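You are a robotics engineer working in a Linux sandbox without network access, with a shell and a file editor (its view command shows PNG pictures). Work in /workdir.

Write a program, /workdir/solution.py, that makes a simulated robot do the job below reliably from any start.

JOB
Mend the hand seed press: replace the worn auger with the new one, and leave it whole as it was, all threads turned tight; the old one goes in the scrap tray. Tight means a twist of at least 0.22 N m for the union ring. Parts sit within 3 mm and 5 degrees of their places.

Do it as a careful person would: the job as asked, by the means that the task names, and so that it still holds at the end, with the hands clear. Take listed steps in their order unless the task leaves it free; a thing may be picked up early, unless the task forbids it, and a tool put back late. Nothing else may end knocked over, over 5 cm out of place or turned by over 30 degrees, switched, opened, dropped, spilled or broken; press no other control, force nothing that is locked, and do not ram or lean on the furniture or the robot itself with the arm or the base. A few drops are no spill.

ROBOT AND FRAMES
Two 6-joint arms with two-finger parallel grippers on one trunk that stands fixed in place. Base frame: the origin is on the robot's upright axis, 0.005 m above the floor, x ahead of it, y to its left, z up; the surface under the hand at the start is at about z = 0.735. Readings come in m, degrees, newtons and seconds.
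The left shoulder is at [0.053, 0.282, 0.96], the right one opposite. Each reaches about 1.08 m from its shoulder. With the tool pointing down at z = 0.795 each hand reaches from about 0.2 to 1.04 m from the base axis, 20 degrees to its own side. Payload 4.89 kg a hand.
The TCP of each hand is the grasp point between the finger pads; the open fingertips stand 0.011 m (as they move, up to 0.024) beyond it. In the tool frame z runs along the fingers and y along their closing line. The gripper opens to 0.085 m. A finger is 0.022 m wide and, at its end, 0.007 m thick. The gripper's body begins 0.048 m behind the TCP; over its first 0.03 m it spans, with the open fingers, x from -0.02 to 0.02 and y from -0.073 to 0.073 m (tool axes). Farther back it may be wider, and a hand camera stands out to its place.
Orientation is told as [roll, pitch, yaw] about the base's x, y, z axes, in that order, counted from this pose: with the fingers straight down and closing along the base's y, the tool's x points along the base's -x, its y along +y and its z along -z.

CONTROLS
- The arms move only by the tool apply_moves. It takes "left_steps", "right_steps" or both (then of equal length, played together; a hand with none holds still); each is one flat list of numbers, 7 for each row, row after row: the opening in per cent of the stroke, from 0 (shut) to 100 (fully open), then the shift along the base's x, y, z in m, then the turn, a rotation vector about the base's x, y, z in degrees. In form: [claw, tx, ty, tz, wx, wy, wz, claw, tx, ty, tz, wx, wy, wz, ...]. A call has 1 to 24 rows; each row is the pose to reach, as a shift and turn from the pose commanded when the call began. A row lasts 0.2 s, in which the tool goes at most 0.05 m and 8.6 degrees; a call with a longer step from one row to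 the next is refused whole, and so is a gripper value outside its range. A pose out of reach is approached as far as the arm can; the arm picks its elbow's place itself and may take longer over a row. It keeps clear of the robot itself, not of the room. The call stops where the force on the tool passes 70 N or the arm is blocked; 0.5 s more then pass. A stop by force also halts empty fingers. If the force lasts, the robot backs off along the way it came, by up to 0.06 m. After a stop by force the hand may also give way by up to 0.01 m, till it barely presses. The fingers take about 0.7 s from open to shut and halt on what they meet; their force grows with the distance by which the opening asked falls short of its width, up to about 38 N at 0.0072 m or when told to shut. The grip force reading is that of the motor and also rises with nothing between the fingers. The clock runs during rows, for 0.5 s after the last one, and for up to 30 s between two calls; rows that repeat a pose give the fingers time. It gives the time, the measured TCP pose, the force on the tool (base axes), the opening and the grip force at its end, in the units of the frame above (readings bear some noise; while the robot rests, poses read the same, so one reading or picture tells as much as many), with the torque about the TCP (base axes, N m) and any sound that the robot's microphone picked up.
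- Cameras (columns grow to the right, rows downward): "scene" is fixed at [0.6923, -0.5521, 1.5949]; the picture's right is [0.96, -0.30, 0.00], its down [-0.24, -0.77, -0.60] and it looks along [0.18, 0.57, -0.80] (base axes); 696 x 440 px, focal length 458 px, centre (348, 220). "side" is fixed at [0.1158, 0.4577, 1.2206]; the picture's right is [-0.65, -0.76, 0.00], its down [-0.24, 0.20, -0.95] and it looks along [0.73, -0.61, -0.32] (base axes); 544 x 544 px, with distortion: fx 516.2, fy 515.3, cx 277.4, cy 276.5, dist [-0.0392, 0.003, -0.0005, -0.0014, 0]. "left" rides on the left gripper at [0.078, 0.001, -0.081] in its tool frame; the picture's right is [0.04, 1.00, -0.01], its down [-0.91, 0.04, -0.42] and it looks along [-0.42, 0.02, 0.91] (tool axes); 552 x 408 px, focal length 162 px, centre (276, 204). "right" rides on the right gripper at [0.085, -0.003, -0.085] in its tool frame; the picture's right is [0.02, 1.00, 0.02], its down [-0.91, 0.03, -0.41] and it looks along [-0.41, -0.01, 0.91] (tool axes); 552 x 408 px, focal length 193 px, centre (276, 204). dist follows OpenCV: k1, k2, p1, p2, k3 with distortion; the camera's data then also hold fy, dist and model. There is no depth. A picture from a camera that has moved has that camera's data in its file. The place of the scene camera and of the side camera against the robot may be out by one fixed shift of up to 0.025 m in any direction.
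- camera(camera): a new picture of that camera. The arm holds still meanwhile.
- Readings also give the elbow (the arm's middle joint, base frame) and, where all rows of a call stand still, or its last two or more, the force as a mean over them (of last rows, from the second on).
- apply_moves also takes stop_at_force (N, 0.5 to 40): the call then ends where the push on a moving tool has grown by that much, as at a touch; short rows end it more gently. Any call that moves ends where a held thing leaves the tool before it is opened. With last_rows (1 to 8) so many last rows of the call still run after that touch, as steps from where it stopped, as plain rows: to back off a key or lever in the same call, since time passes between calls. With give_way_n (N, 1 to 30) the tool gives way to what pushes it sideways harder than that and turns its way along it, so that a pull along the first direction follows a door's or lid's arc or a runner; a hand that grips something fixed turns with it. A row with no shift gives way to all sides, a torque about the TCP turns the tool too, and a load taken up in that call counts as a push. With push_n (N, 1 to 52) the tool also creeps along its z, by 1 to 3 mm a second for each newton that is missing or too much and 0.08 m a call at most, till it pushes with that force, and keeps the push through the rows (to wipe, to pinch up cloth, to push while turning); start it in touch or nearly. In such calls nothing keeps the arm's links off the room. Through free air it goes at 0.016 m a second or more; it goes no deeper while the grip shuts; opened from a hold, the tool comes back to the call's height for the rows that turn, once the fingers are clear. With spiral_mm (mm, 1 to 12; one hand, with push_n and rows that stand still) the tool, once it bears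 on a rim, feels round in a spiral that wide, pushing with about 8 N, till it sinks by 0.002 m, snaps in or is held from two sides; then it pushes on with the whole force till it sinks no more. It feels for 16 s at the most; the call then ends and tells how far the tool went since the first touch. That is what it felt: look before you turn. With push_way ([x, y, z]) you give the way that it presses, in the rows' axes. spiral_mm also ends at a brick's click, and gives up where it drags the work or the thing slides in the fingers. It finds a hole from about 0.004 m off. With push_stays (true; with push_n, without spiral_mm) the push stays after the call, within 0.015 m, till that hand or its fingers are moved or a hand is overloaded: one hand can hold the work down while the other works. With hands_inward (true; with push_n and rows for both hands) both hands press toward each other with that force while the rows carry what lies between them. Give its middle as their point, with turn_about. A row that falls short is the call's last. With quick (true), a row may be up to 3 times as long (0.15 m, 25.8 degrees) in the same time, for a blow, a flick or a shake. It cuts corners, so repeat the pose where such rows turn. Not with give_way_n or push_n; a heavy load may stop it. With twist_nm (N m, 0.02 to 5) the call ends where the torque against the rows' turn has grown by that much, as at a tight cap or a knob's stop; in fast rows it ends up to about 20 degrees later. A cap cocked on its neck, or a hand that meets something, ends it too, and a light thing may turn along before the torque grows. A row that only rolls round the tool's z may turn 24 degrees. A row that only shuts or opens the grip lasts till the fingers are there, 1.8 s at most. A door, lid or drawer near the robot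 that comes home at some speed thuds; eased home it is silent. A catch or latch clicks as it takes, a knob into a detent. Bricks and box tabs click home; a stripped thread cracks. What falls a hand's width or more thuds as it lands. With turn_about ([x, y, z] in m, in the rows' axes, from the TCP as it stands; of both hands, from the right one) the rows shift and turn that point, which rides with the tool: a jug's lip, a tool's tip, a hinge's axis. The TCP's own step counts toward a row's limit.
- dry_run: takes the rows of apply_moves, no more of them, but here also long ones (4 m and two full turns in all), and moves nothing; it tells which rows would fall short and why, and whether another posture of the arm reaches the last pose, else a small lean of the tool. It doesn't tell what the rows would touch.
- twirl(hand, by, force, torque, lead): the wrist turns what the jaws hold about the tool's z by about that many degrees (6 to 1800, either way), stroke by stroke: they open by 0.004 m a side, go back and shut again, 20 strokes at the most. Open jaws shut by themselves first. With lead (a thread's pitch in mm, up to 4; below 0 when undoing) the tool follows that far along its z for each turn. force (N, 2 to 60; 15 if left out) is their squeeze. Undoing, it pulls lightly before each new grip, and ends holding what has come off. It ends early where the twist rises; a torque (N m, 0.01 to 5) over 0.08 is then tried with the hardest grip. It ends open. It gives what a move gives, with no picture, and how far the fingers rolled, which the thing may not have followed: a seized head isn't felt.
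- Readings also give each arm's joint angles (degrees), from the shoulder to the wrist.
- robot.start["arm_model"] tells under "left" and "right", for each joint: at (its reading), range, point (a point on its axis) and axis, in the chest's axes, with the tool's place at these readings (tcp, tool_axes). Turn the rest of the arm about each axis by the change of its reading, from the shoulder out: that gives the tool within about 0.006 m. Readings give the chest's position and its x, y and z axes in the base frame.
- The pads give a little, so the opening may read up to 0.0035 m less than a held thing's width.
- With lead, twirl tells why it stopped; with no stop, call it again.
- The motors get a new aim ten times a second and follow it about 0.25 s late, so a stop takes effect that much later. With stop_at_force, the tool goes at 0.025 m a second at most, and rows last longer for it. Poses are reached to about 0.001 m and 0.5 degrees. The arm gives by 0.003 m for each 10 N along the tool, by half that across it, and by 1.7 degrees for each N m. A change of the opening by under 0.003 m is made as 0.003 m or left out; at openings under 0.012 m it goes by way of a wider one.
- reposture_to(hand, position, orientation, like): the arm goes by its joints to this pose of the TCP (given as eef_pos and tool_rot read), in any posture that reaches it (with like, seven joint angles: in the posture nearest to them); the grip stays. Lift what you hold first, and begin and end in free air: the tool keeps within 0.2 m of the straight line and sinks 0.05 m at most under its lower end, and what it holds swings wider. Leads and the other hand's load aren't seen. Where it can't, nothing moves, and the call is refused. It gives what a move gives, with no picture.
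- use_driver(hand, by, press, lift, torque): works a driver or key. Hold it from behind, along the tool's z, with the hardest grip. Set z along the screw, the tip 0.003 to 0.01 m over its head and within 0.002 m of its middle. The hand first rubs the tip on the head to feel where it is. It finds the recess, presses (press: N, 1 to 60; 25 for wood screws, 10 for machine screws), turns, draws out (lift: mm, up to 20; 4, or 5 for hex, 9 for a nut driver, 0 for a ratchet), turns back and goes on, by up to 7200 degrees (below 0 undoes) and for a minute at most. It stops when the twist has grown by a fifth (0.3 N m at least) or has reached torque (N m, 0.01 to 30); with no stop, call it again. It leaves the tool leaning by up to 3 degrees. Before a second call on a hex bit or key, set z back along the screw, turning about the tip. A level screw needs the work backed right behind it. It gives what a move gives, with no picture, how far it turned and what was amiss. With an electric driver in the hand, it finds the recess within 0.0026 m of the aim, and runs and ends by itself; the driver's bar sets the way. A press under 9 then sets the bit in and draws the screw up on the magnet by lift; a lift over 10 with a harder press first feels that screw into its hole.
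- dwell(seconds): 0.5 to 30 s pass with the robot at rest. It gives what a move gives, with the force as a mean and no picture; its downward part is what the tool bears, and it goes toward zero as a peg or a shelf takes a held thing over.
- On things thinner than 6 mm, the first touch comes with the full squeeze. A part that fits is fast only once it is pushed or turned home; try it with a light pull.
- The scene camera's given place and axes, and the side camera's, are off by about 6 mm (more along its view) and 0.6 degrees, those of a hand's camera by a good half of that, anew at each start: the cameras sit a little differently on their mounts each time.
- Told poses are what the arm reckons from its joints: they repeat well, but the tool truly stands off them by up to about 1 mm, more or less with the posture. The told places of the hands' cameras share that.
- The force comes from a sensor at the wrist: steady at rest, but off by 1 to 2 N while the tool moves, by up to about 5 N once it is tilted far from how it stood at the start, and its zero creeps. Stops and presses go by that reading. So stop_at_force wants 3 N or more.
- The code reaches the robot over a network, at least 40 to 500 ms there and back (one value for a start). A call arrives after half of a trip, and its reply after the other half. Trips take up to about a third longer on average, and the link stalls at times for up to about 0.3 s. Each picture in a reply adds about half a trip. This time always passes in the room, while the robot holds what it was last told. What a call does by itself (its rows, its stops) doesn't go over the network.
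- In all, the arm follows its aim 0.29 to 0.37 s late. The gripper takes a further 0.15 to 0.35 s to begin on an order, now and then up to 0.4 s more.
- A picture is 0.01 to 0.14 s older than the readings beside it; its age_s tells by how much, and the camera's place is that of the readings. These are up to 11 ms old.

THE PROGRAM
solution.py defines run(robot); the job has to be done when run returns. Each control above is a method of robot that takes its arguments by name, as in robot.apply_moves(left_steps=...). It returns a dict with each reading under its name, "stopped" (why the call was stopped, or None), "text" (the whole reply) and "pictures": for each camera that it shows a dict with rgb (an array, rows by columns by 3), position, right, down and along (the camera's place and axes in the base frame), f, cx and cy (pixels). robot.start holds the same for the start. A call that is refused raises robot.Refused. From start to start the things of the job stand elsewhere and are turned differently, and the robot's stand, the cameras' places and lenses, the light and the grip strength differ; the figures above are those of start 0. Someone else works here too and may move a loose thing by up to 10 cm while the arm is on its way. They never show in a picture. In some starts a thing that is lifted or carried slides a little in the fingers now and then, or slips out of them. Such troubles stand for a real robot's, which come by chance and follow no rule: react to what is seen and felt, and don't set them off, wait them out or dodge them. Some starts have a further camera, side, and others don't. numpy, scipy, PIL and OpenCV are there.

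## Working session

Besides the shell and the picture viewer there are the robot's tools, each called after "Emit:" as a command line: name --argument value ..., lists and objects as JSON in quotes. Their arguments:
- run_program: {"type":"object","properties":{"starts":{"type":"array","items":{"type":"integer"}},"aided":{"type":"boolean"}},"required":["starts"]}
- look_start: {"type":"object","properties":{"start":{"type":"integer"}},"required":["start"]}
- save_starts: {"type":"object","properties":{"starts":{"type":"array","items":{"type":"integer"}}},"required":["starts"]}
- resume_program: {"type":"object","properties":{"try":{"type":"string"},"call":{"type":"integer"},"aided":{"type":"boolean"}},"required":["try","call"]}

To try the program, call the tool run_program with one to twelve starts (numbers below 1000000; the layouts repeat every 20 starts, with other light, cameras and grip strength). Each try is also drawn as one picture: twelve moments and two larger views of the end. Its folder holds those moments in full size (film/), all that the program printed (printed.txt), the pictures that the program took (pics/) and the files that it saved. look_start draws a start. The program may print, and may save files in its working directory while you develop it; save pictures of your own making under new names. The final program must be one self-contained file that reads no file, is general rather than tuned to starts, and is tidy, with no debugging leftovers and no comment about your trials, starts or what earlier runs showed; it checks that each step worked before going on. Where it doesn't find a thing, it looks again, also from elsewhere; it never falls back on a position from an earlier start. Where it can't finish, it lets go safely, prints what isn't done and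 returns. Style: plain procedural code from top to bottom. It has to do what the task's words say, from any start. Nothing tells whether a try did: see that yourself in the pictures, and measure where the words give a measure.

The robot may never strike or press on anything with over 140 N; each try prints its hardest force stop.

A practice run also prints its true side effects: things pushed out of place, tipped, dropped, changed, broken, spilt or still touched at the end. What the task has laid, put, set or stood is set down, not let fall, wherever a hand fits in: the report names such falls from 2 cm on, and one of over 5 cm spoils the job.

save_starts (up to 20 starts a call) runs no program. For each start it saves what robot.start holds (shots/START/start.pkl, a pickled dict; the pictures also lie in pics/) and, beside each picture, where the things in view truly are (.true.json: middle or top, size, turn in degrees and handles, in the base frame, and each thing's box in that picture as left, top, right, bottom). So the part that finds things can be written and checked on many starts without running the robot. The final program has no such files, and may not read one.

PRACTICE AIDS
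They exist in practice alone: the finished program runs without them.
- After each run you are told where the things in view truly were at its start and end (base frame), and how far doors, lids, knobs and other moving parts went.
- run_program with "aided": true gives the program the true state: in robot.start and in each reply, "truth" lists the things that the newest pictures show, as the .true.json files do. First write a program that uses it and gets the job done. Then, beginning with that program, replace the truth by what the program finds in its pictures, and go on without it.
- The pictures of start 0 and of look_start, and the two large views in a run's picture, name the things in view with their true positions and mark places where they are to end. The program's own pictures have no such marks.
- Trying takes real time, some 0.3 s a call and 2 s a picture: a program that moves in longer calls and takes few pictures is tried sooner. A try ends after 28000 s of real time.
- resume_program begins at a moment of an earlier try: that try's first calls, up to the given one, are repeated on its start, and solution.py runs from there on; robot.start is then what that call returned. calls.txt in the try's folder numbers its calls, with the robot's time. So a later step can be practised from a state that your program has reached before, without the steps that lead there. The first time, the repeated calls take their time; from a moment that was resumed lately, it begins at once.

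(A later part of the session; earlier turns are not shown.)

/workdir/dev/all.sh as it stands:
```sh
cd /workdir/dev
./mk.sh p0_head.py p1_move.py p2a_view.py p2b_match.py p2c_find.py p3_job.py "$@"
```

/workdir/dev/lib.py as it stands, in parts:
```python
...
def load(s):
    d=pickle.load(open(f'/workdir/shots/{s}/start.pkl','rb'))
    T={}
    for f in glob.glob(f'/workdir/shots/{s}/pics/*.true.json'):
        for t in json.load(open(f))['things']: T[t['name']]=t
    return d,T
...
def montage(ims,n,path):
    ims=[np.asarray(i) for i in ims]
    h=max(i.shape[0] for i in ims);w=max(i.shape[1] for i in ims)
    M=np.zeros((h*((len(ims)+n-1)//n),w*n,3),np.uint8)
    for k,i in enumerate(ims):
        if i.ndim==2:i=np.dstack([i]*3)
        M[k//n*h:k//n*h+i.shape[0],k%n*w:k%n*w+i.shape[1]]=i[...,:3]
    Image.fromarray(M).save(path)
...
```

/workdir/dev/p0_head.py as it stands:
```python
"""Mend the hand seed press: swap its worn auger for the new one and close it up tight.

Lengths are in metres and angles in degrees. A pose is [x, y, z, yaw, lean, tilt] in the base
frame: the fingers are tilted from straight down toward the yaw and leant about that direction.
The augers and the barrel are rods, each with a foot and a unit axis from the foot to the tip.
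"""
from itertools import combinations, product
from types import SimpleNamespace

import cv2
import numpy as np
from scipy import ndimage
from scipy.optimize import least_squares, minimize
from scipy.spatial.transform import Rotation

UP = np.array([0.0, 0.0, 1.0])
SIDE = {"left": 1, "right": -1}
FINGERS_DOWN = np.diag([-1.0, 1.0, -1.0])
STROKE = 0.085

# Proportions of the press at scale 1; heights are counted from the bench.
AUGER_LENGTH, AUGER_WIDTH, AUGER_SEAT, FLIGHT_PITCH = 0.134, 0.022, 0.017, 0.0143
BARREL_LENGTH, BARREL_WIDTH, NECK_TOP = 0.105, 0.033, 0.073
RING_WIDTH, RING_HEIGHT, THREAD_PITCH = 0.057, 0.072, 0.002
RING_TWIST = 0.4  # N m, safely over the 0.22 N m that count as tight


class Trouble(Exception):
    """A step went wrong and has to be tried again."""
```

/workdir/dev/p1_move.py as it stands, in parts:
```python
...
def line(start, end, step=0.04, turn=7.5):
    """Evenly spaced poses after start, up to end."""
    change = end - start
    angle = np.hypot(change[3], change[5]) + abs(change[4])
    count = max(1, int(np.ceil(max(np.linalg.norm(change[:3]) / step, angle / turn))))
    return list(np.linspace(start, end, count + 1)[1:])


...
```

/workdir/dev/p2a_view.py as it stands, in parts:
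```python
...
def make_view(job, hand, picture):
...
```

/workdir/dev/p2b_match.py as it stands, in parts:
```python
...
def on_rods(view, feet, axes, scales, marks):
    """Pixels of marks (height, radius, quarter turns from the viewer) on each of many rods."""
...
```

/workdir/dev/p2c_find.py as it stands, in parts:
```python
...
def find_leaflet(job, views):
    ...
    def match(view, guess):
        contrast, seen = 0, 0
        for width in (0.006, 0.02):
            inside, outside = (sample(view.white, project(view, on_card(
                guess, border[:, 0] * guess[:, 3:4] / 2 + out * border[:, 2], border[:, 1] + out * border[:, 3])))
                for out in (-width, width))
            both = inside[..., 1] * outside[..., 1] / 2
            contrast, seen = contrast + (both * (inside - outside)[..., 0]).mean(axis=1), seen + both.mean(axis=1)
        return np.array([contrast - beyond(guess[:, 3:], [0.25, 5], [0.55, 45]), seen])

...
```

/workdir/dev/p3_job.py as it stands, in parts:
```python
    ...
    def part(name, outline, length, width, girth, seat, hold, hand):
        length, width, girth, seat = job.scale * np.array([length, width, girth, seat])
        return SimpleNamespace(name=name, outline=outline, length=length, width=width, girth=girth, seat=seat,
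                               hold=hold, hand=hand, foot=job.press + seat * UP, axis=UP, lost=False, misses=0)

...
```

```bash
cd /workdir; cat dev/p3_job.py
```

```text
# ---------------------------------------------------------------- taking and setting down

def grip_poses(part, hold, swings):
    """Poses that hold the part as given, swung round its axis by each of the angles."""
    foot, axis = held_rod(*hold)
    across = unit(np.cross(part.axis, [1, 0, 0] if part.axis[2] > 0.7 else -UP))
    first = Rotation.align_vectors([part.axis, across], [axis, [0, 1, 0]])[0]
    turns = Rotation.from_rotvec(np.outer(swings, part.axis), degrees=True) * first
    angles = (turns * Rotation.from_matrix(FINGERS_DOWN)).as_euler("ZXY", degrees=True) * [1, 1, -1]
    return np.column_stack([part.foot - turns.apply(foot), angles])


def plan_grip(job, hand, part):
    """The hold, the swing round the part's axis and the opening with which the hand can take it."""
    standing = part.axis[2] > 0.7
    height, angle, depth = part.hold
    if not standing:
        height, depth = height + 0.008 * (0, 1, 2, 0.5)[part.misses % 4], max(depth, 0.029 - part.width / 2)
    opening = part.width + (0.034 if standing else 0.02)
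    swings = np.arange(-180, 180, 5) + 0.1
    options = [(np.array([height, way * angle, depth]), swing) for way in (1, -1) for swing in swings]
    poses = np.vstack([grip_poses(part, (height, way * angle, depth), swings) for way in (1, -1)])
    ignore = [part.name, "bench"] + ["press"] * int(on_press(job, part))
    margins = np.min([room(job, hand, some, ignore, opening)
                      for some in (poses, backed_off(poses), shifted(poses, 0.12 * UP))], axis=0)
    costs = abs(poses[:, 3] - natural_yaw(hand, part.foot)) + 6 * abs(poses[:, 4])
    best = choose(np.where(abs(poses[:, 4]) < 32, margins, -1), costs + np.repeat([0, 90], len(swings)))
    if best is None:
        raise Trouble(f"the {hand} hand has no room to grip the {part.name}")
    return *options[best], opening


def look_closely(job, hand, part):
    """Look at the part from three sides and fit it. Returns the views, or None if it isn't there."""
    hold, swing, _ = plan_grip(job, hand, part)
    poses = []
    for side in (-1, 1, 0):
        near = grip_poses(part, hold, swing + side * np.array([40, 30, 20]))
        options = np.vstack([backed_off(near, 0.09), shifted(backed_off(near, 0.09), 0.06 * UP)])
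        best = choose(room(job, hand, options, opening=STROKE), np.arange(len(options)))
        poses += [] if best is None else [options[best]]
    job.opening[hand] = STROKE
    views = look_from(job, hand, poses)
    return views if len(views) > 1 and refine_part(job, part, views, 0.018) else None


def look_over(job, hand, point):
    """Three views from above of the bench round the point."""
    x, y = np.clip(point[0], 0.55, 0.8), np.clip(point[1], -0.3, 0.32)
    tilt = job.load[hand].hold[1] / 2 if job.load[hand] else 5
    poses = np.array([[x + ahead, y + aside, job.bench + 0.28, natural_yaw(hand, point), 0, tilt + more]
                      for ahead, aside, more in ((0, -0.1, 0), (-0.08, 0, 15), (0, 0.1, 0))])
    for _ in range(6):
        tight = room(job, hand, poses, load=job.load[hand]) < 0.02
        poses[tight, :3] += 0.2 * ([0.55, 0.2 * SIDE[hand], job.bench + 0.33] - poses[tight, :3])
    views = look_from(job, hand, poses)
    if not views:
        raise Trouble(f"the {hand} hand has no room to look round")
    return views


def locate(job, hand, part):
    """Find the part where it was last seen, else in ever wider circles. Returns near views of it."""
    views = None if part.lost else look_closely(job, hand, part)
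    last, above, passed = part.foot.copy(), [], []
    for shift, reach in (((0, 0), 0.15), ((-0.1, 0), 0.25), ((0, 0.2), 0.35), ((0, -0.2), 0.45)):
        if views:
            break
        part.lost = True
        job.opening[hand] = STROKE
        above += look_over(job, hand, last + [*shift, 0])
        spot_part(job, part, above, last, reach, passed=passed)
        views = look_closely(job, hand, part)
        passed.append(middle_of(part))
    if not views:
        part.foot, part.lost = last, True
        raise Trouble(f"the {part.name} cannot be found")
    return views


def free_hand(job, part):
    """The hand that holds the part, else the empty hand that is better placed to take it."""
    holding = [hand for hand in SIDE if job.load[hand] and job.load[hand].part is part]
    empty = [hand for hand in SIDE if not job.load[hand]]
    if not holding and not empty:
        holding = [part.hand]
        set_aside(job, part.hand)
    liked = part.hand if part.misses % 3 < 2 else other_hand(part.hand)
    hand = holding[0] if holding else liked if liked in empty else empty[0]
    park(job, other_hand(hand))
    return hand


def take(job, part):
    """Have the part in a hand, lifted clear of where it was. Returns the hand."""
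    hand = free_hand(job, part)
    if job.load[hand]:
        return hand
    try:
        views = locate(job, hand, part)
        hold, swing, opening = plan_grip(job, hand, part)
        pose = grip_poses(part, hold, [swing])[0]
        travel(job, hand, backed_off(pose))
        set_jaws(job, hand, opening)
        if feel(job, hand, (pose - job.aim[hand])[:3], 6, 0.005):
            move(job, hand, backed_off(job.aim[hand], 0.001))
            hold[2] += np.linalg.norm((pose - job.aim[hand])[:3])
            if part.axis[2] > 0.7 or hold[2] > 0.024:
                raise Trouble(f"the hand met something on its way to the {part.name}")
        elif part.axis[2] > 0.7:
            if not refine_part(job, part, views + 2 * [snap(job, hand)], 0.003):
                raise Trouble(f"the {part.name} has been moved")
            move(job, hand, grip_poses(part, hold, [swing])[0])
        set_jaws(job, hand, 0)
        if abs(gap_of(job, hand) - part.width) > 0.004:
            raise Trouble(f"the {part.name} is not between the fingers")
    except Trouble:
        part.misses += 1
        raise
    job.load[hand] = SimpleNamespace(part=part, hold=hold, yaw=job.aim[hand][3])
    job.obstacles.pop(part.name, None)
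    way = part.axis if part.axis[2] > 0.7 else UP
    start = job.aim[hand]
    if feel(job, hand, 0.09 * way, 18, 0.005) and job.aim[hand][2] < start[2] + 0.08:
        feel(job, hand, (start - job.aim[hand])[:3], 25)
        job.load[hand] = None
        raise Trouble(f"the {part.name} is stuck")
    move(job, hand, shifted(job.aim[hand], (0.08 if part is job.barrel else 0.04) * UP), 0.015)
    return hand


def release(job, hand):
    """Open the fingers, note where the load now is and draw the hand away."""
    load, pose = job.load[hand], measured(job, hand)
    foot, axis = held_rod(*load.hold)
    job.load[hand] = None
    note_place(job, load.part, pose[:3] + axes_of(pose) @ foot, axes_of(pose) @ axis)
    standing = load.part.axis[2] > 0.7
    set_jaws(job, hand, load.part.width + (0.03 if standing else 0.012))
    move(job, hand, backed_off(job.aim[hand]) if standing else shifted(job.aim[hand], 0.09 * UP), 0.015)


def lying_pose(load, point, yaw, lean=0.0):
    """The pose in which the load lies level with its middle on the point."""
    foot, axis = held_rod(*load.hold)
    return pose_at(point + load.part.girth / 2 * UP, foot + axis * load.part.length / 2,
                   wrap(yaw), load.hold[1] - 90 * np.sign(load.hold[1]), lean)


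def standing_pose(load, point, yaw):
    """The pose in which the load stands upright with its foot on the point."""
    return pose_at(point, held_rod(*load.hold)[0], yaw, load.hold[1])


def set_down(job, hand, pose):
    """From above the pose, lower the load until it is borne, and let go."""
    move(job, hand, shifted(pose, 0.06 * UP), 0.015)
    if not feel(job, hand, -0.07 * UP, 6) or job.aim[hand][2] > pose[2] + 0.018:
        raise Trouble(f"the {job.load[hand].part.name} does not come to rest where it should")
    release(job, hand)


def set_aside(job, hand):
    """Put the load on a free spot of the bench near the press: the barrel standing, an auger lying."""
    load = job.load[hand]
    options = list(product((-0.16, -0.1, 0), np.arange(-0.4, 0.41, 0.05), (-90, -45, 0, 45, 90)))
    place = standing_pose if load.part is job.barrel else lying_pose
    poses = np.array([place(load, job.press + [ahead, aside, 0], yaw) for ahead, aside, yaw in options])
    sunk = SimpleNamespace(**{**vars(job), "bench": job.bench - 1})
    margins = np.minimum(room(sunk, hand, poses, load=load), room(job, hand, shifted(poses, 0.12 * UP), load=load))
    best = choose(margins, [abs(aside) + ahead for ahead, aside, _ in options], 0.07)
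    if best is None:
        raise Trouble(f"there is no room to put the {load.part.name} down")
    travel(job, hand, shifted(poses[best], 0.12 * UP))
    set_down(job, hand, poses[best])


def foot_height(job, hand):
    pose = measured(job, hand)
    return pose[2] + axes_of(pose)[2] @ held_rod(*job.load[hand].hold)[0] - job.bench


def hover_over_press(job, hand, top, yaw):
    """Bring the load upright over the press's top, and see there how it sits in the fingers."""
    load = job.load[hand]
    views = []
    for rise, swing in ((0.1, 12), (0.07, 0)):
        travel(job, hand, standing_pose(load, job.press + (top + rise) * UP, yaw - swing * np.sign(yaw)))
        views.append(snap(job, hand))
    check_hold(job, hand, views)
    return views[-1]


def lower_onto_press(job, hand, top, yaw, slack):
    """Lower the load to within the slack of its seat, feeling round wherever it lands on a rim."""
    load = job.load[hand]
    move(job, hand, standing_pose(load, job.press + (top + 0.03) * UP, yaw), 0.015)
    for _ in range(3):
        feel(job, hand, (load.part.seat - 0.012 - foot_height(job, hand)) * UP, 8)
        if foot_height(job, hand) < load.part.seat + slack:
            return True
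        play(job, hand, [job.aim[hand]] * 2, push_n=10, push_way=[0, 0, -1], spiral_mm=7)
    return foot_height(job, hand) < load.part.seat + slack


# ---------------------------------------------------------------- turning the union ring

def ring_pose(job, yaw, undone):
    """The grip on the ring when that has been turned so far up its thread."""
    height = (RING_HEIGHT + THREAD_PITCH * max(undone, 0) / 360) * job.scale
    return pose_at(job.press + (height + 0.005) * UP, [0, 0, 0.008], yaw, 51)


def swing_round_ring(job, hand, yaw):
    """Swing the open jaws to the yaw. Returns what the wrist's torque sensor reads there unloaded."""
    set_jaws(job, hand, RING_WIDTH * job.scale + 0.018)
    resync(job, hand)
    yaws = np.linspace(job.aim[hand][3], yaw, 2 + int(abs(yaw - job.aim[hand][3]) / 7.5))
    play(job, hand, [ring_pose(job, at, job.undone) for at in [*yaws[1:], yaw]])
    resync(job, hand)
    move(job, hand, ring_pose(job, yaw, job.undone))
    return job.reading[hand + "_wrist_torque"][2]


def grip_ring(job, hand):
    """Shut the jaws on the ring. Where it draws the hand aside, the press's axis is put right."""
    set_jaws(job, hand, 0)
    if abs(gap_of(job, hand) - RING_WIDTH * job.scale) > 0.006:
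        raise Trouble("the union ring is not between the fingers")
    across = heading(job.aim[hand][3] + 90)
    job.press = job.press + 0.6 * across * (across @ (measured(job, hand) - job.aim[hand])[:3])


def turn_ring(job, hand, yaw, pace, **limits):
    """Turn the gripped ring until the hand is at the yaw, following the thread's lead."""
    start = job.aim[hand][3]
    yaws = np.linspace(start, yaw, 2 + int(abs(yaw - start) / pace))[1:]
    stopped = play(job, hand, [ring_pose(job, at, job.undone + at - start) for at in yaws], **limits)
    job.undone += job.aim[hand][3] - start
    return stopped


def go_to_ring(job):
    """Bring a hand's open jaws round the ring. Returns the hand, its range of yaws and a view."""
    sweeps = {}
    for hand in ("right", "left"):
        park(job, other_hand(hand))
        sweeps[hand] = free_sweep(job, hand, lambda yaw: ring_pose(job, yaw, 0))
        if np.ptp(sweeps[hand]) >= 45:
            break
    hand = max(sweeps, key=lambda name: np.ptp(sweeps[name]))
    low, high = sweeps[hand]
    if high - low < 20:
        raise Trouble("there is no room to turn the union ring")
    park(job, other_hand(hand))
    pose = ring_pose(job, (low + high) / 2, job.undone)
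    job.opening[hand] = STROKE
    travel(job, hand, backed_off(pose))
    view = snap(job, hand)
    if feel(job, hand, (pose - job.aim[hand])[:3], 8, 0.005):
        raise Trouble("the hand met something on its way to the union ring")
    return hand, low, high, view


def leave_ring(job, hand, yaw):
    swing_round_ring(job, hand, yaw)
    move(job, hand, backed_off(job.aim[hand]), 0.02)


def wind_up_ring(job, hand, low, high):
    """Wind the ring on in small steps. Returns whether it stands the full twist without turning.

    The pads bear most where they climb the ring's corners, so the steps span a whole facet.
    """
    yaws = np.arange(high, max(low, high - 36), -1.5)
    unloaded = [swing_round_ring(job, hand, yaw) for yaw in (yaws[-1], high)]
    grip_ring(job, hand)
    twists = [0.0]
    for yaw in yaws[1:]:
        turn_ring(job, hand, yaw, 0.6)
        twists.append(job.reading[hand + "_wrist_torque"][2] - np.interp(yaw, (yaws[-1], high), unloaded))
        if min(twists[-2:]) > RING_TWIST:
            return True
    return False


# ---------------------------------------------------------------- the steps of the job

def survey(job):
    """Look over the bench with both hands and find the press, the tray and the new auger."""
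    aside = 0.06 * len(job.survey) / 8 * (-1) ** (len(job.survey) // 8)
    for hand, side in SIDE.items():
        park(job, other_hand(hand))
        job.survey += look_from(job, hand, [
            [x, side * y + 0.03 + aside, job.bench + height, side * yaw, 0, tilt] for x, y, height, yaw, tilt
            in ((0.68, 0.2, 0.33, 30, 5), (0.66, 0.16, 0.28, -50, 35), (0.7, 0, 0.33, -30, 0), (0.6, -0.1, 0.3, 10, 25))])
    calibrate(job, job.survey[-16:])
    views = job.survey[-8:]
    find_press(job, views)
    find_leaflet(job, views)
    if not find_tray(job, views, job.press, 0.42, np.arange(-180, 0, 12)):
        raise Trouble("the scrap tray is not in sight")
    describe_parts(job)
    if spot_part(job, job.new, views, job.press, 0.38, lying=len(job.survey) > 8) < 0.36:
        raise Trouble("the new auger is not in sight")


def describe_parts(job):
    """Sizes of the loose parts, how each is held (as for held_rod) and by which hand for choice."""
    def part(name, outline, length, width, girth, seat, hold, hand):
        length, width, girth, seat = job.scale * np.array([length, width, girth, seat])
        return SimpleNamespace(name=name, outline=outline, length=length, width=width, girth=girth, seat=seat,
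                               hold=hold, hand=hand, foot=job.press + seat * UP, axis=UP, lost=False, misses=0)

    auger = AUGER_OUTLINE, AUGER_LENGTH, AUGER_WIDTH, AUGER_WIDTH, AUGER_SEAT
    over_neck = (NECK_TOP - AUGER_SEAT) * job.scale + 0.026
    job.new = part("new auger", *auger, (over_neck, 50, 0.006), "left")
    job.worn = part("worn auger", *auger, (over_neck - 0.003, 55, 0.011), "right")
    job.barrel = part("barrel", BARREL_OUTLINE, BARREL_LENGTH, BARREL_WIDTH, RING_WIDTH, NECK_TOP,
                      (0.05 * job.scale, 50, 0.004), "right")


def undo_ring(job):
    """Turn the ring stroke by stroke until a light pull lifts it."""
    hand, low, high, view = go_to_ring(job)
    if job.levels is None:
        job.levels, job.slots = press_levels(job, [view]), slot_turn(job, view, job.barrel.foot)
    for _ in range(int(2200 / (high - low))):
        swing_round_ring(job, hand, low)
        grip_ring(job, hand)
        turn_ring(job, hand, high, 7.5)
        pose, before = job.aim[hand], measured(job, hand)[2]
        move(job, hand, shifted(pose, 0.004 * UP), 0.002)
        lifted = measured(job, hand)[2] - before
        move(job, hand, pose, 0.002)
        if lifted > 0.0028:
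            return leave_ring(job, hand, (low + high) / 2)
    raise Trouble("the union ring does not come off its thread")


def lift_barrel(job):
    """Lift the barrel, and the loose ring with it, off the press."""
    try:
        take(job, job.barrel)
    except Trouble:
        if not job.barrel.lost and on_press(job, job.barrel):
            job.done.discard(undo_ring)
        raise
    set_press_top(job, AUGER_SEAT + AUGER_LENGTH)


def tray_pose(job, hand):
    """A pose that lays the hand's load along the scrap tray, or None if that is out of reach."""
    options = list(product((0, 180), (0, -12, 12, -24, 24), (0, -8, 8)))
    poses = np.array([lying_pose(job.load[hand], job.tray.centre, job.tray.yaw + flip + skew, lean)
                      for flip, skew, lean in options])
    margins = np.minimum(room(job, hand, shifted(poses, 0.005 * UP), ["bench"], 0.035),
                         room(job, hand, shifted(poses, 0.1 * UP)))
    costs = [abs(skew) + 4 * abs(lean) for _, skew, lean in options] + 0.1 * abs(poses[:, 3])
    best = choose(margins, costs, 0.008)
    return None if best is None else poses[best]


def check_tray(job, hand, views):
    """Make sure of the tray's place, looking round if the views don't show it where it was."""
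    if not find_tray(job, views, job.tray.centre, 0.014, [job.tray.yaw]):
        views = look_over(job, hand, job.tray.centre)
        if not find_tray(job, views, job.tray.centre, 0.2, np.arange(-180, 0, 12)):
            raise Trouble("the scrap tray cannot be found")


def remove_worn_auger(job):
    """Take the worn auger and lay it in the scrap tray, or aside if this hand can't reach that."""
    hand = take(job, job.worn)
    if fit_new_auger not in job.done:
        set_press_top(job, NECK_TOP)
    pose = tray_pose(job, hand)
    for _ in range(4):
        if pose is None:
            return set_aside(job, hand)
        travel(job, hand, shifted(pose, 0.1 * UP))
        views = [snap(job, hand)]
        check_hold(job, hand, views)
        check_tray(job, hand, views)
        pose = tray_pose(job, hand)
        if pose is not None and np.all(abs(shifted(pose, 0.1 * UP) - job.aim[hand]) < [0.02] * 3 + [15] * 3):
            return set_down(job, hand, pose)
    raise Trouble("the scrap tray does not stay in one place")


def fit_new_auger(job):
    """Stand the new auger in the press and turn it under a push until its square tang drops home."""
    hand = take(job, job.new)
    set_press_top(job, NECK_TOP)
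    load, seat, top = job.load[hand], job.new.seat, NECK_TOP * job.scale

    def turned(yaw):
        return standing_pose(load, job.press + foot_height(job, hand) * UP, yaw)

    low, high = free_sweep(job, hand, lambda yaw: standing_pose(load, job.press + seat * UP, yaw))
    hover_over_press(job, hand, top, low)
    if not lower_onto_press(job, hand, top, low, 0.02):
        raise Trouble("the new auger does not go into the press")
    while foot_height(job, hand) > seat + 0.005 and job.aim[hand][3] < high - 16:
        poses = [turned(job.aim[hand][3] + angle) for angle in range(2, 17, 2)]
        if play(job, hand, poses, push_n=7, push_way=[0, 0, -1]):
            break
    feel(job, hand, -0.012 * UP, 8)
    seated = foot_height(job, hand) < seat + 0.005
    if seated:
        # The tang has six degrees of play to either side: run it to one end and back to the middle.
        yaw = job.aim[hand][3]
        play(job, hand, [turned(yaw - angle) for angle in (3, 6, 9, 12, 15, 15, 15, 12, 10, 8.5, 8.5)])
    release(job, hand)
    set_press_top(job, AUGER_SEAT + AUGER_LENGTH + 0.011 * (not seated))
    if not seated:
        raise Trouble("the new auger's tang has not dropped into its socket")


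def refit_barrel(job):
    """Lower the barrel over the auger, with its slots turned as they were."""
    hand = take(job, job.barrel)
    load, top = job.load[hand], (AUGER_SEAT + AUGER_LENGTH) * job.scale
    set_press_top(job, AUGER_SEAT + AUGER_LENGTH)
    yaws = wrap(load.yaw + np.arange(-180, 180, 6))
    poses = [standing_pose(load, job.press + job.barrel.seat * UP, yaw) for yaw in yaws]
    best = choose(room(job, hand, poses, ["press"]), abs(yaws - load.yaw))
    if best is None:
        raise Trouble("there is no room to put the barrel back")
    view = hover_over_press(job, hand, top, yaws[best])
    slots = slot_turn(job, view, view.pose[:3] + axes_of(view.pose) @ held_rod(*load.hold)[0])
    if not lower_onto_press(job, hand, top, yaws[best] + wrap(10 * (job.slots - slots)) / 10, 0.003):
        job.done.discard(fit_new_auger)
        raise Trouble("the barrel does not go down onto the press")
    release(job, hand)
    set_press_top(job, NECK_TOP + BARREL_LENGTH)


def tighten_ring(job):
    """Run the ring down until it stands the full twist, and see that all sits as low as before."""
    hand, low, high, _ = go_to_ring(job)
    tight, free_at = False, job.undone
    while not tight and job.undone > -700:
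        swing_round_ring(job, hand, high)
        grip_ring(job, hand)
        # Short runs keep the drift of the torque sensor well under the stop.
        stopped = any(turn_ring(job, hand, yaw, 4, twist_nm=0.4) for yaw in np.linspace(high, low, 5)[1:])
        tight = (stopped or job.undone < 0) and wind_up_ring(job, hand, low, min(high, (low + high) / 2 + 18))
    job.undone = 0
    leave_ring(job, hand, (low + high) / 2)
    raised = press_levels(job, [snap(job, hand)]) - job.levels
    if not tight or raised.max() > 0.0022:
        job.undone = min(free_at, max(0, raised[0]) / THREAD_PITCH * 360)
        job.done -= {undo_ring, lift_barrel, refit_barrel, *[fit_new_auger] * int(raised[1] > 0.0022)}
        raise Trouble("the union ring does not close the press")


def check_scrap(job):
    """See that the worn auger lies in the scrap tray, and put it there if it doesn't."""
    hand = free_hand(job, job.worn)
    if not job.load[hand]:
        check_tray(job, hand, locate(job, hand, job.worn))
        ends = np.array([job.worn.foot, job.worn.foot + job.worn.axis * job.worn.length]) - job.tray.centre
        inside = abs(ends @ heading(job.tray.yaw + np.array([0, 90])).T) < job.tray.size / 2
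        if inside.all() and ends[:, 2].max() < 0.026:
            return
    remove_worn_auger(job)
    raise Trouble("the worn auger was not yet in the scrap tray")


def find_lost_parts(job):
    for part in (job.barrel, job.worn, job.new):
        if part and part.lost:
            locate(job, free_hand(job, part), part)


def stand_clear(job):
    """Put down whatever is still held and take both hands away from the work."""
    for hand in sorted(SIDE, key=lambda name: abs(job.aim[name][1])):
        for _ in range(3):
            try:
                if job.load[hand]:
                    set_aside(job, hand)
                park(job, hand)
                break
            except (Trouble, job.robot.Refused) as trouble:
                recover(job, trouble)


def recover(job, trouble):
    print("Trouble:", trouble)
    for hand in SIDE:
        try:
            withdraw(job, hand)
        except (Trouble, job.robot.Refused) as further:
            print("Trouble:", further)


def new_job(robot):
    job = SimpleNamespace(
        robot=robot, reading=dict(robot.start), bench=0.735, survey=[], obstacles={}, done=set(), undone=0,
        leaflet=None, levels=None, new=None, worn=None, barrel=None, load=dict.fromkeys(SIDE),
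        opening=dict.fromkeys(SIDE, STROKE), mount=dict.fromkeys(SIDE, np.zeros(6)))
    job.aim = {hand: measured(job, hand) for hand in SIDE}
    return job


def run(robot):
    job = new_job(robot)
    steps = {survey: "find the things on the bench", undo_ring: "undo the union ring",
             lift_barrel: "lift off the barrel", remove_worn_auger: "take out the worn auger",
             fit_new_auger: "fit the new auger", refit_barrel: "put the barrel back",
             tighten_ring: "tighten the union ring", check_scrap: "leave the worn auger in the scrap tray"}
    failures = dict.fromkeys(steps, 0)
    while len(job.done) < len(steps) and max(failures.values()) < 6:
        step = next(step for step in steps if step not in job.done)
        try:
            find_lost_parts(job)
            step(job)
            job.done.add(step)
        except (Trouble, robot.Refused) as trouble:
            failures[step] += 1
            recover(job, trouble)
    stand_clear(job)
    undone = [what for step, what in steps.items() if step not in job.done]
    print("Not done: " + "; ".join(undone) if undone else "The press is mended.")
```

```bash
cd /workdir; cat dev/d_log.py dev/d_err.py dev/ofl.py
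```

```text
# ---- dev only
import pickle, sys, traceback
np.set_printoptions(precision=4,suppress=True,linewidth=200)
DEV=SimpleNamespace(T={},n=0,job=None,last={},calls=0,save=True)
def dev_note(r):
    job=DEV.job
    for t in (r.get('truth') or []):
        o=DEV.T.get(t['name']);DEV.T[t['name']]=t
        k='centre' if 'centre' in t else 'top'
        held=[h for h in SIDE if job and job.load[h] and job.load[h].part.name in t['name']]
        if held:
            h=held[0];job.reading.update(r);p=measured(job,h);v=np.round(axes_of(p).T@(np.array(t['centre'])-p[:3])*1000,1)
            l=DEV.last.get(t['name'])
            if l is None or np.linalg.norm(v-l)>2.6: print('   INHAND','first' if l is None else 'CHANGED',r['time'],t['name'],v,'tilt',t['tilt'],'yaw',t['yaw'],'tool',p,'gap',r[h+'_finger_gap']);DEV.last[t['name']]=v
        else:
            DEV.last.pop(t['name'],None)
            if o and np.linalg.norm(np.array(o[k])-t[k])>.008 and not(t['name']=='union ring' and any(job.load[h] and job.load[h].part.name=='barrel' for h in SIDE)): print('   MOVED',r['time'],t['name'],o[k],t[k],o.get('yaw'),t.get('yaw'),t.get('tilt'))
    return r
class Spy:
    def __init__(s,robot): s.r=robot;s.Refused=robot.Refused;s.start=dev_note(robot.start)
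    def __getattr__(s,name):
        def f(**kw):
            r0=getattr(s.r,name)(**kw);DEV.calls+=1;r={**DEV.job.reading,**r0}
            extra=[l[:150] for l in r['text'].split('\n') if (not l.startswith(('left_','right_','chest','time','taken','truth','left joints','right joints'))) and name!='camera']
            if name=='apply_moves':
                h='left' if 'left_steps' in kw else 'right'
                fr=[x.name for x in traceback.extract_stack()[:-2] if x.name not in('<module>','run','real_run','move','g','<genexpr>','_run_code','_run_module_as_main')][-3:]
                print(DEV.calls,r['time'],h[0],'/'.join(fr),r[h+'_eef_pos'],r[h+'_tool_rot'],'F',r[h+'_ft_force'],'M',r[h+'_wrist_torque'],'g',r[h+'_finger_gap'],r[h+'_finger_force'],*[e.replace('the force on the tool changed by as much as was asked; the commanded pose now lies on the row\'s line, as far along as','TOUCH') for e in extra])
            elif extra: print(DEV.calls,name,extra)
            dev_note(r)
            if name=='camera' and DEV.save:
                DEV.n+=1;c=kw['camera'];tag=[x.name for x in traceback.extract_stack() if x.name not in('f','g','snap','look_from')][-1]
                pickle.dump((r['pictures'][c],{**{k:v for k,v in r.items() if k not in('pictures','arm_model','text','truth')},'T':dict(DEV.T),'call':DEV.calls,'job':{k:v for k,v in vars(DEV.job).items() if k not in('robot','reading','survey','done')}}),open(f'x{DEV.n:03d}_{tag}_{c}.pkl','wb'))
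                print(DEV.calls,r['time'],'PIC',DEV.n,tag,c)
            return r0
        return f
real_run=run;real_new_job=new_job
def new_job(robot):
    DEV.job=real_new_job(robot);return DEV.job
def run(robot):
    out=sys.stdout;sys.stdout=open('log.txt','w',buffering=1)
    try: real_run(Spy(robot))
    except Exception: traceback.print_exc(file=sys.stdout)
    finally:
        sys.stdout=out
        L=open('log.txt').read().split('\n')
        print('\n'.join([l[:200] for l in L if l and not l[0].isdigit() and not l.startswith(('#','   INHAND first'))][-12:]))

# ---- dev: compare perception with truth
def _wrap(name,after):
    f=globals()[name]
    def g(*a,**k):
        DEV.scores=[]
        try: r=f(*a,**k)
        except Trouble: print('#',name,'FAILED',np.round(DEV.scores,2));raise
        try: msg=after(r,*a,**k)
        except KeyError: msg=()
        print('#',name,np.round(DEV.scores,2),*msg);return r
    globals()[name]=g
_bm=best_match
def best_match(*a,**k):
    r=_bm(*a,**k);DEV.scores.append(r[1]);return r
def mm(v): return np.round(np.asarray(v)*1000,1)
def TT(part): return DEV.T['press barrel' if part.name=='barrel' else part.name]
def _part(r,job,part,*a,**k): return part.name,mm(middle_of(part)-TT(part)['centre']),'tilt %.1f/%s'%(np.degrees(np.arccos(part.axis[2])),TT(part)['tilt'])
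def _hold(r,job,hand,views):
    l=job.load[hand];f,u=held_rod(*l.hold);p=measured(job,hand);e=p[:3]+axes_of(p)@(f+u*l.part.length/2)-(TT(l.part)['centre'] if DEV.T else 0)
    return l.part.name,'hold',np.round((l.hold-l.part.hold)*[1000,1,1000],1),'err',mm([e@heading(p[3]),e@heading(p[3]+90),e[2]]),DEV.T and TT(l.part)['tilt']
_wrap('find_press',lambda r,job,v:(mm(job.press[:2]-DEV.T['union ring']['centre'][:2]),'s %.3f'%(job.scale-DEV.T['new auger']['size'][2]/.134),'z',mm(job.bench+.004-DEV.T['scrap']['top'][2])))
_wrap('find_leaflet',lambda r,job,v:(job.leaflet,))
_wrap('find_tray',lambda r,job,*a:(r,)+((mm(job.tray.centre-DEV.T['scrap']['top']),round(job.tray.yaw-DEV.T['scrap']['yaw'],1)) if r else ()))
_wrap('spot_part',_part);_wrap('refine_part',_part);_wrap('check_hold',_hold)
_wrap('slot_turn',lambda r,*a:(round(r,1),round((r-DEV.T['press barrel']['yaw'])%36,1)))
_wrap('press_levels',lambda r,*a:(mm(r),))
_wrap('lower_onto_press',lambda r,job,hand,*a:(r,mm(foot_height(job,hand)-job.load[hand].part.seat)))
_wrap('wind_up_ring',lambda r,job,*a:(r,round(job.undone)))
_wrap('free_sweep',lambda r,job,hand,f:(hand,np.round(r)))
import sys,glob,pickle,time,re
from lib import montage
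import numpy as np
np.set_printoptions(precision=3,suppress=True,linewidth=200)
for f in ['p0_head.py','p1_move.py']+sorted(glob.glob('/workdir/dev/p2*.py')): exec(open(f if f[0]=='/' else '/workdir/dev/'+f).read())
def blank(): return SimpleNamespace(reading={},mount={h:np.zeros(6) for h in SIDE},bench=.735,obstacles={},scale=1.)
def getview(job,f):
    p,S=pickle.load(open(f,'rb'));job.reading=S;v=make_view(job,f[:-4].split('_')[-1],p);v.T=S['T'];v.file=f;return v
def tru(T):
    s=T['new auger']['size'][2]/.134;c=np.array(T['union ring']['centre']);c[2]=T['press barrel']['foot_top_z'][0]-.073*s
    return c,s
RUNS=sorted(glob.glob('/workdir/runs/01[123]_*'))
def calibrated(run):
    job=blank();job.mount,job.bench=pickle.load(open(run+'/cal.pkl','rb'));return job
def face(v,foot,axis,s,ur,vr,res=.00025,grid=.01):
    side=unit(np.cross(axis,v.origin-foot));us=np.arange(*ur,res);vs=np.arange(vr[1],vr[0],-res)
    im=cv2.remap(v.rgb,project(v,foot+s*(us[None,:,None]*side+vs[:,None,None]*axis)).astype(np.float32),None,cv2.INTER_CUBIC)
    o=im.copy()
    for g in np.arange(np.ceil(ur[0]/grid),ur[1]/grid): x=int(round((g*grid-ur[0])/res));cv2.line(o,(x,0),(x,9999),(0,255,255),1)
    for g in np.arange(np.ceil(vr[0]/grid),vr[1]/grid):
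        y=int(round((vr[1]-g*grid)/res));cv2.line(o,(0,y),(9999,y),(0,255,255),1)
        for i in(im,o):cv2.putText(i,'%d'%round(g*grid*1000),(0,y+3),0,.35,(255,255,255))
    return cv2.addWeighted(im,.75,o,.25,0)
```

```bash
cd /workdir; sed -i 's/beyond(guess\[:, 3:\], \[0.25, 5\], \[0.55, 45\])/beyond(guess[:, 3:], [0.37, 5], [0.55, 45])/' dev/p2c_find.py; sh dev/all.sh d_log.py d_err.py; python -m pyflakes solution.py 2>/dev/null | head; wc -l solution.py
```

```text
1352 ../solution.py
1352 solution.py
```

Emit:
run_program --starts '[1]' --aided true

```text
start 1: the program ran to its end; ended at 440 s after 180 calls; force stops 0; side effects: none; picture: runs/014_start1/film.png
truly, at the start (base frame, m): new auger middle [0.792, 0.14, 0.82], turned -179.0 degrees; press barrel middle [0.669, 0.072, 0.867], turned -88.0 degrees; union ring middle [0.669, 0.072, 0.814], turned -88.0 degrees; scrap top [0.665, -0.125, 0.746], turned -63.0 degrees; scrap tray middle [0.665, -0.125, 0.76], turned -63.0 degrees
truly, at the end (base frame, m): new auger middle [0.792, 0.14, 0.82], turned -179.0 degrees; press barrel middle [0.508, 0.073, 0.795], turned -162.0 degrees; union ring middle [0.508, 0.073, 0.753], turned 77.0 degrees; worn auger middle [0.667, -0.137, 0.757], turned 27.0 degrees; scrap top [0.665, -0.125, 0.746], turned -63.0 degrees
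   MOVED 355.5 worn auger [0.671, -0.136, 0.764] [0.667, -0.137, 0.757] 26.0 27.0 90
Trouble: the left hand has no room to grip the new auger
Trouble: the left hand has no room to grip the new auger
Trouble: the left hand has no room to grip the new auger
Trouble: the left hand has no room to grip the new auger
Trouble: the left hand has no room to grip the new auger
Trouble: the left hand has no room to grip the new auger
Not done: fit the new auger; put the barrel back; tighten the union ring; leave the worn auger in the scrap tray
```

```bash
cd /workdir/runs/014_start1; grep -v '^[0-9]' log.txt; grep PIC log.txt | tr '\n' ';'; tail -25 log.txt | cut -c1-200
```

```text
# find_press [0.54] [0.  0.2] s 0.000 z 0.6
# find_leaflet [0.57] [ 0.865  -0.024   0.2171  0.4617 29.6029]
# find_tray [0.59] True [0.4 0.2 0.6] -0.3
# spot_part [0.56] new auger [-3.9 -4.2 -2.4] tilt 0.0/0
# free_sweep [] right [-25.  85.]
# press_levels [0.37 0.26] [-1.7  0.1]
# slot_turn [] -167.0 29.0
# refine_part [0.29] barrel [0.3 1.  1.2] tilt 0.7/0
# refine_part [0.24] barrel [0.5 1.  1.2] tilt 1.0/0
   INHAND first 298.7 press barrel [-0.6  0.7  2.1] tilt 0 yaw -87.0 tool [ 0.6656  0.0704  0.9579 30.0548  0.1267 50.7002] gap 0.0328
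# refine_part [0.5] worn auger [0.  0.1 0.6] tilt 0.3/0
# refine_part [0.44] worn auger [ 0.6 -0.1  0.6] tilt 0.9/0
   INHAND first 336.8 worn auger [10.9  0.1 17.2] tilt 0 yaw -88.0 tool [  0.6594   0.0756   0.9347 -19.8348   0.1127  55.7002] gap 0.022
# check_hold [0.4] worn auger hold [-0.9  0.1  0.1] err [ 0.8  0.1 -0.9] 91
# find_tray [0.48] True [ 5.1 -8.8  0.6] -0.5
   MOVED 355.5 worn auger [0.671, -0.136, 0.764] [0.667, -0.137, 0.757] 26.0 27.0 90
# refine_part [0.11] new auger [-3.9 -4.2 -2.4] tilt 0.0/0
# spot_part [0.53 0.41] new auger [ 0.3 -0.9 -2.4] tilt 0.0/0
# refine_part [0.12] new auger [ 0.3 -0.9 -2.4] tilt 0.0/0
# spot_part [0.26 0.43] new auger [-135.  -255.4  -61.9] tilt 89.4/0
Trouble: the left hand has no room to grip the new auger
Trouble: the left hand has no room to grip the new auger
Trouble: the left hand has no room to grip the new auger
Trouble: the left hand has no room to grip the new auger
Trouble: the left hand has no room to grip the new auger
Trouble: the left hand has no room to grip the new auger
Not done: fit the new auger; put the barrel back; tighten the union ring; leave the worn auger in the scrap tray
3 5.7 PIC 1 survey left;5 10.0 PIC 2 survey left;7 13.1 PIC 3 survey left;9 16.4 PIC 4 survey left;12 24.4 PIC 5 survey right;14 28.8 PIC 6 survey right;16 31.9 PIC 7 survey right;18 35.2 PIC 8 survey right;20 53.7 PIC 9 go_to_ring right;111 273.4 PIC 10 look_closely right;113 277.5 PIC 11 look_closely right;115 280.6 PIC 12 look_closely right;119 288.8 PIC 13 take right;127 312.1 PIC 14 look_closely left;129 316.2 PIC 15 look_closely left;131 319.2 PIC 16 look_closely left;135 327.9 PIC 17 take left;142 345.8 PIC 18 remove_worn_auger left;149 365.8 PIC 19 look_closely left;151 369.9 PIC 20 look_closely left;153 373.0 PIC 21 look_closely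 left;155 376.4 PIC 22 look_over left;157 379.1 PIC 23 look_over left;159 381.7 PIC 24 look_over left;161 387.4 PIC 25 look_closely left;163 391.4 PIC 26 look_closely left;165 394.5 PIC 27 look_closely left;167 397.9 PIC 28 look_over left;169 400.6 PIC 29 look_over left;171 403.3 PIC 30 look_over left;165 394.5 PIC 27 look_closely left
# refine_part [0.12] new auger [ 0.3 -0.9 -2.4] tilt 0.0/0
166 397.9 l look_over/look_from/travel [0.6882, 0.0362, 1.0224] [-0.1, -4.8, -13.1] F [-0.2, -0.9, 0.0] M [0.17, -0.03, -0.02] g 0.085 0.1
167 397.9 PIC 28 look_over left
168 400.6 l look_over/look_from/travel [0.6081, 0.1359, 1.0222] [0.0, -19.9, -12.8] F [-0.4, -1.2, 1.1] M [0.24, 0.01, 0.05] g 0.085 0.0
169 400.6 PIC 29 look_over left
170 403.3 l look_over/look_from/travel [0.6882, 0.2354, 1.0224] [0.1, -5.1, -12.9] F [-0.5, -0.9, -0.1] M [0.17, -0.09, 0.02] g 0.085 0.0
171 403.3 PIC 30 look_over left
# spot_part [0.26 0.43] new auger [-135.  -255.4  -61.9] tilt 89.4/0
Trouble: the left hand has no room to grip the new auger
172 412.1 r recover/withdraw/feel [0.5682, -0.559, 1.0021] [0.3, -50.0, 0.1] F [-1.4, 0.8, -3.4] M [-0.02, 0.21, -0.09] g 0.0328 24.1
Trouble: the left hand has no room to grip the new auger
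Trouble: the left hand has no room to grip the new auger
Trouble: the left hand has no room to grip the new auger
Trouble: the left hand has no room to grip the new auger
Trouble: the left hand has no room to grip the new auger
173 414.9 l stand_clear/park/travel [0.5004, 0.4196, 1.0431] [0.0, 0.0, 0.0] F [0.1, -1.2, 0.1] M [0.21, 0.01, -0.01] g 0.085 0.0
174 420.9 r stand_clear/set_aside/travel [0.5112, 0.0256, 0.922] [0.4, -49.8, -41.4] F [-3.3, 0.2, -3.7] M [0.02, -0.1, 0.22] g 0.0328 24.3
175 422.6 r stand_clear/set_aside/travel [0.5067, 0.075, 0.9149] [0.1, -49.9, -45.1] F [-2.8, 0.7, -3.4] M [0.02, -0.02, 0.18] g 0.0328 24.2
176 424.6 r stand_clear/set_aside/set_down [0.5069, 0.0742, 0.8553] [0.1, -49.9, -45.1] F [-3.2, 0.6, -2.7] M [0.08, 0.01, 0.21] g 0.0328 24.4
177 430.1 r set_aside/set_down/feel [0.5068, 0.0744, 0.7957] [0.1, -49.9, -45.1] F [-3.0, 0.6, -1.8] M [0.03, -0.03, 0.2] g 0.0328 24.7 stopped in row 23 (right hand): TOUCH 
178 432.0 r set_down/release/set_jaws [0.5068, 0.0745, 0.7959] [0.1, -50.0, -45.1] F [-2.5, 0.5, 1.8] M [0.05, 0.03, 0.16] g 0.0637 0.2
179 434.3 r set_aside/set_down/release [0.4633, 0.1179, 0.8464] [0.1, -49.9, -45.1] F [-2.7, 0.2, 0.9] M [0.01, -0.05, 0.21] g 0.0637 0.0
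180 439.9 r stand_clear/park/travel [0.5002, -0.5605, 1.0422] [0.3, -0.1, 0.2] F [0.3, -0.2, -0.6] M [0.02, 0.03, 0.03] g 0.0637 0.0
Not done: fit the new auger; put the barrel back; tighten the union ring; leave the worn auger in the scrap tray
```

View /workdir/runs/014_start1/film.png

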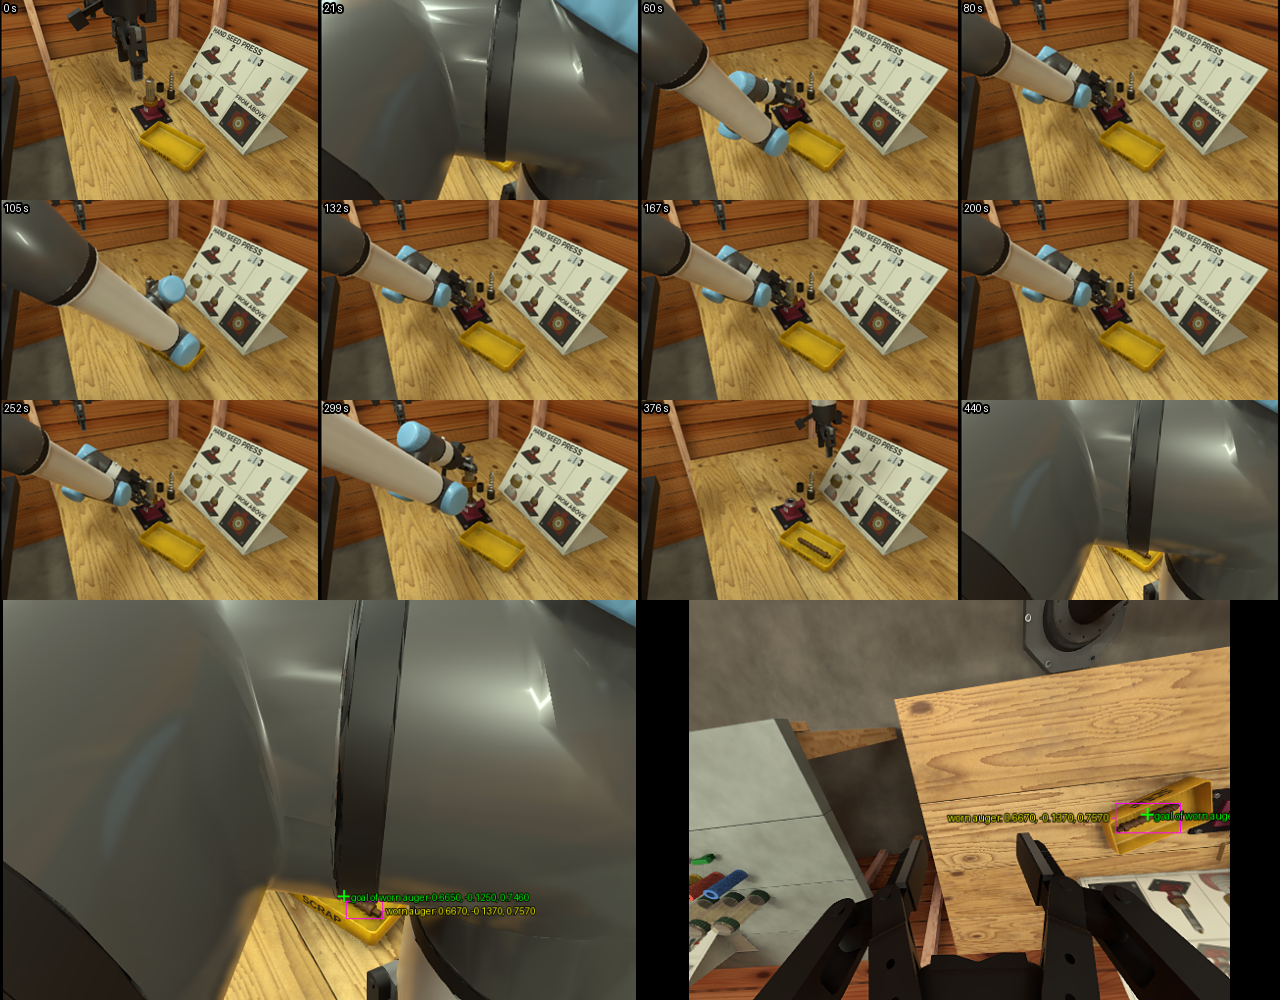

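```bash
cd /workdir/dev; cat mx.py lib.py; cat > ov.py <<'E'
# overlay true outline on saved views: ov.py out part ncols files...
from ofl import *
def jobview(f):
    p,S=pickle.load(open(f,'rb'));job=SimpleNamespace(**S['job']);job.reading=S;v=make_view(job,f[:-4].split('_')[-1],p);v.T=S['T'];v.file=f;return job,v
def crop(v,ends,Z=3,R=70,edges=False):
    c=ends.reshape(-1,2).mean(0).round().astype(int)
    src=v.rgb if not edges else np.dstack([np.clip(np.linalg.norm(v.edges,axis=2)*200,0,255).astype(np.uint8)]*3)
    im=cv2.getRectSubPix(src,(2*R+1,2*R+1),(float(c[0]),float(c[1])));im=cv2.resize(im,None,fx=Z,fy=Z,interpolation=cv2.INTER_CUBIC);o=im.copy()
    for a,b in ends:
        cv2.line(o,tuple((((a-c+R+.5)*Z-.5)*16).astype(int)),tuple((((b-c+R+.5)*Z-.5)*16).astype(int)),(0,255,255),1,cv2.LINE_AA,4)
    return cv2.addWeighted(im,.5,o,.5,0)
if __name__=='__main__':
    ims=[]
    for f in sys.argv[4:]:
        job,v=jobview(f);part=getattr(job,sys.argv[2]);t=v.T['press barrel' if part.name=='barrel' else part.name]
        foot=np.array(t['centre'])-part.length/2*UP
        e=on_rods(v,foot[None],UP,job.scale,part.outline)[0]
        ims+=[crop(v,e),crop(v,e,edges=True)]
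    montage(ims,sys.argv[1],int(sys.argv[3]))
E
grep -n "def montage" -A8 lib.py
```

```text
from lib import *
import sys
# usage: mx.py out ncols scale files...
out,n,sc=sys.argv[1],int(sys.argv[2]),float(sys.argv[3])
ims=[]
for f in sys.argv[4:]:
    p=pickle.load(open(f,'rb'))[0]
    im=cv2.resize(p['rgb'],None,fx=sc,fy=sc,interpolation=cv2.INTER_CUBIC)
    cv2.putText(im,f.split('/')[-1],(4,14),0,.5,(0,255,255),1)
    ims.append(im)
montage(ims,n,out)
import pickle,json,glob,numpy as np,cv2
from PIL import Image
def load(s):
    d=pickle.load(open(f'/workdir/shots/{s}/start.pkl','rb'))
    T={}
    for f in glob.glob(f'/workdir/shots/{s}/pics/*.true.json'):
        for t in json.load(open(f))['things']: T[t['name']]=t
    return d,T
def proj(p,X):
    X=np.asarray(X,float)-np.asarray(p['position'])
    z=X@np.asarray(p['along']);x=X@np.asarray(p['right'])/z;y=X@np.asarray(p['down'])/z
    if 'dist' in p:
        k1,k2,p1,p2,k3=p['dist'];r2=x*x+y*y;g=1+k1*r2+k2*r2**2+k3*r2**3
        x,y=x*g+2*p1*x*y+p2*(r2+2*x*x),y*g+p1*(r2+2*y*y)+2*p2*x*y
    return np.stack([p['f']*x+p['cx'],p.get('fy',p['f'])*y+p['cy']],-1)
def montage(ims,n,path):
    ims=[np.asarray(i) for i in ims]
    h=max(i.shape[0] for i in ims);w=max(i.shape[1] for i in ims)
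    M=np.zeros((h*((len(ims)+n-1)//n),w*n,3),np.uint8)
    for k,i in enumerate(ims):
        if i.ndim==2:i=np.dstack([i]*3)
        M[k//n*h:k//n*h+i.shape[0],k%n*w:k%n*w+i.shape[1]]=i[...,:3]
    Image.fromarray(M).save(path)
def crop(p,X,half,size):
    uv=proj(p,X);z=(np.asarray(X)-p['position'])@p['along'];r=half*p['f']/z
    return Image.fromarray(p['rgb']).transform((size,size),Image.EXTENT,(uv[0]-r,uv[1]-r,uv[0]+r,uv[1]+r),Image.BICUBIC)
def plane(p,O,U,V,ur,vr,res,grid=None):
    us=np.arange(ur[0],ur[1],res);vs=np.arange(vr[1],vr[0],-res)
    X=np.asarray(O)+us[None,:,None]*np.asarray(U,float)+vs[:,None,None]*np.asarray(V,float)
    uv=(proj(p,X)-0.5).astype(np.float32)
    im=cv2.remap(p['rgb'],uv[...,0],uv[...,1],cv2.INTER_CUBIC)
    if grid:
        o=im.copy()
        for g in np.arange(np.ceil(ur[0]/grid),ur[1]/grid):
            x=int(round((g*grid-ur[0])/res));cv2.line(o,(x,0),(x,9999),(0,255,255),1)
        for g in np.arange(np.ceil(vr[0]/grid),vr[1]/grid):
            y=int(round((vr[1]-g*grid)/res));cv2.line(o,(0,y),(9999,y),(0,255,255),1)
        im=cv2.addWeighted(im,.75,o,.25,0)
        for g in np.arange(np.ceil(ur[0]/grid),ur[1]/grid):
            x=int(round((g*grid-ur[0])/res));cv2.putText(im,'%d'%round(g*grid*1000),(x-8,10),0,.35,(255,255,255))
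        for g in np.arange(np.ceil(vr[0]/grid),vr[1]/grid):
            y=int(round((vr[1]-g*grid)/res));cv2.putText(im,'%d'%round(g*grid*1000),(0,y+3),0,.35,(255,255,255))
    return im
def facing(p,O,ur,vr,res,grid=None):
    d=np.asarray(O)-p['position'];d[2]=0;d/=np.linalg.norm(d)
    return plane(p,O,[d[1],-d[0],0],[0,0,1],ur,vr,res,grid)
def X(run,n):
    return pickle.load(open(glob.glob(f'/workdir/runs/{run:03d}_*/x{n:03d}_*')[0],'rb'))
16:def montage(ims,n,path):
17-    ims=[np.asarray(i) for i in ims]
18-    h=max(i.shape[0] for i in ims);w=max(i.shape[1] for i in ims)
19-    M=np.zeros((h*((len(ims)+n-1)//n),w*n,3),np.uint8)
20-    for k,i in enumerate(ims):
21-        if i.ndim==2:i=np.dstack([i]*3)
22-        M[k//n*h:k//n*h+i.shape[0],k%n*w:k%n*w+i.shape[1]]=i[...,:3]
23-    Image.fromarray(M).save(path)
24-def crop(p,X,half,size):
```

```bash
cd /workdir/dev; sed -i 's/montage(ims,sys.argv\[1\],int(sys.argv\[3\]))/montage(ims,int(sys.argv[3]),sys.argv[1])/' ov.py; python ov.py a.png new 2 ../runs/014_start1/x0{19,20,21}*; python mx.py b.png 3 0.9 ../runs/014_start1/x0{10,11,12,14,15,16,19,20,21}*
```

```text
(no output)
```

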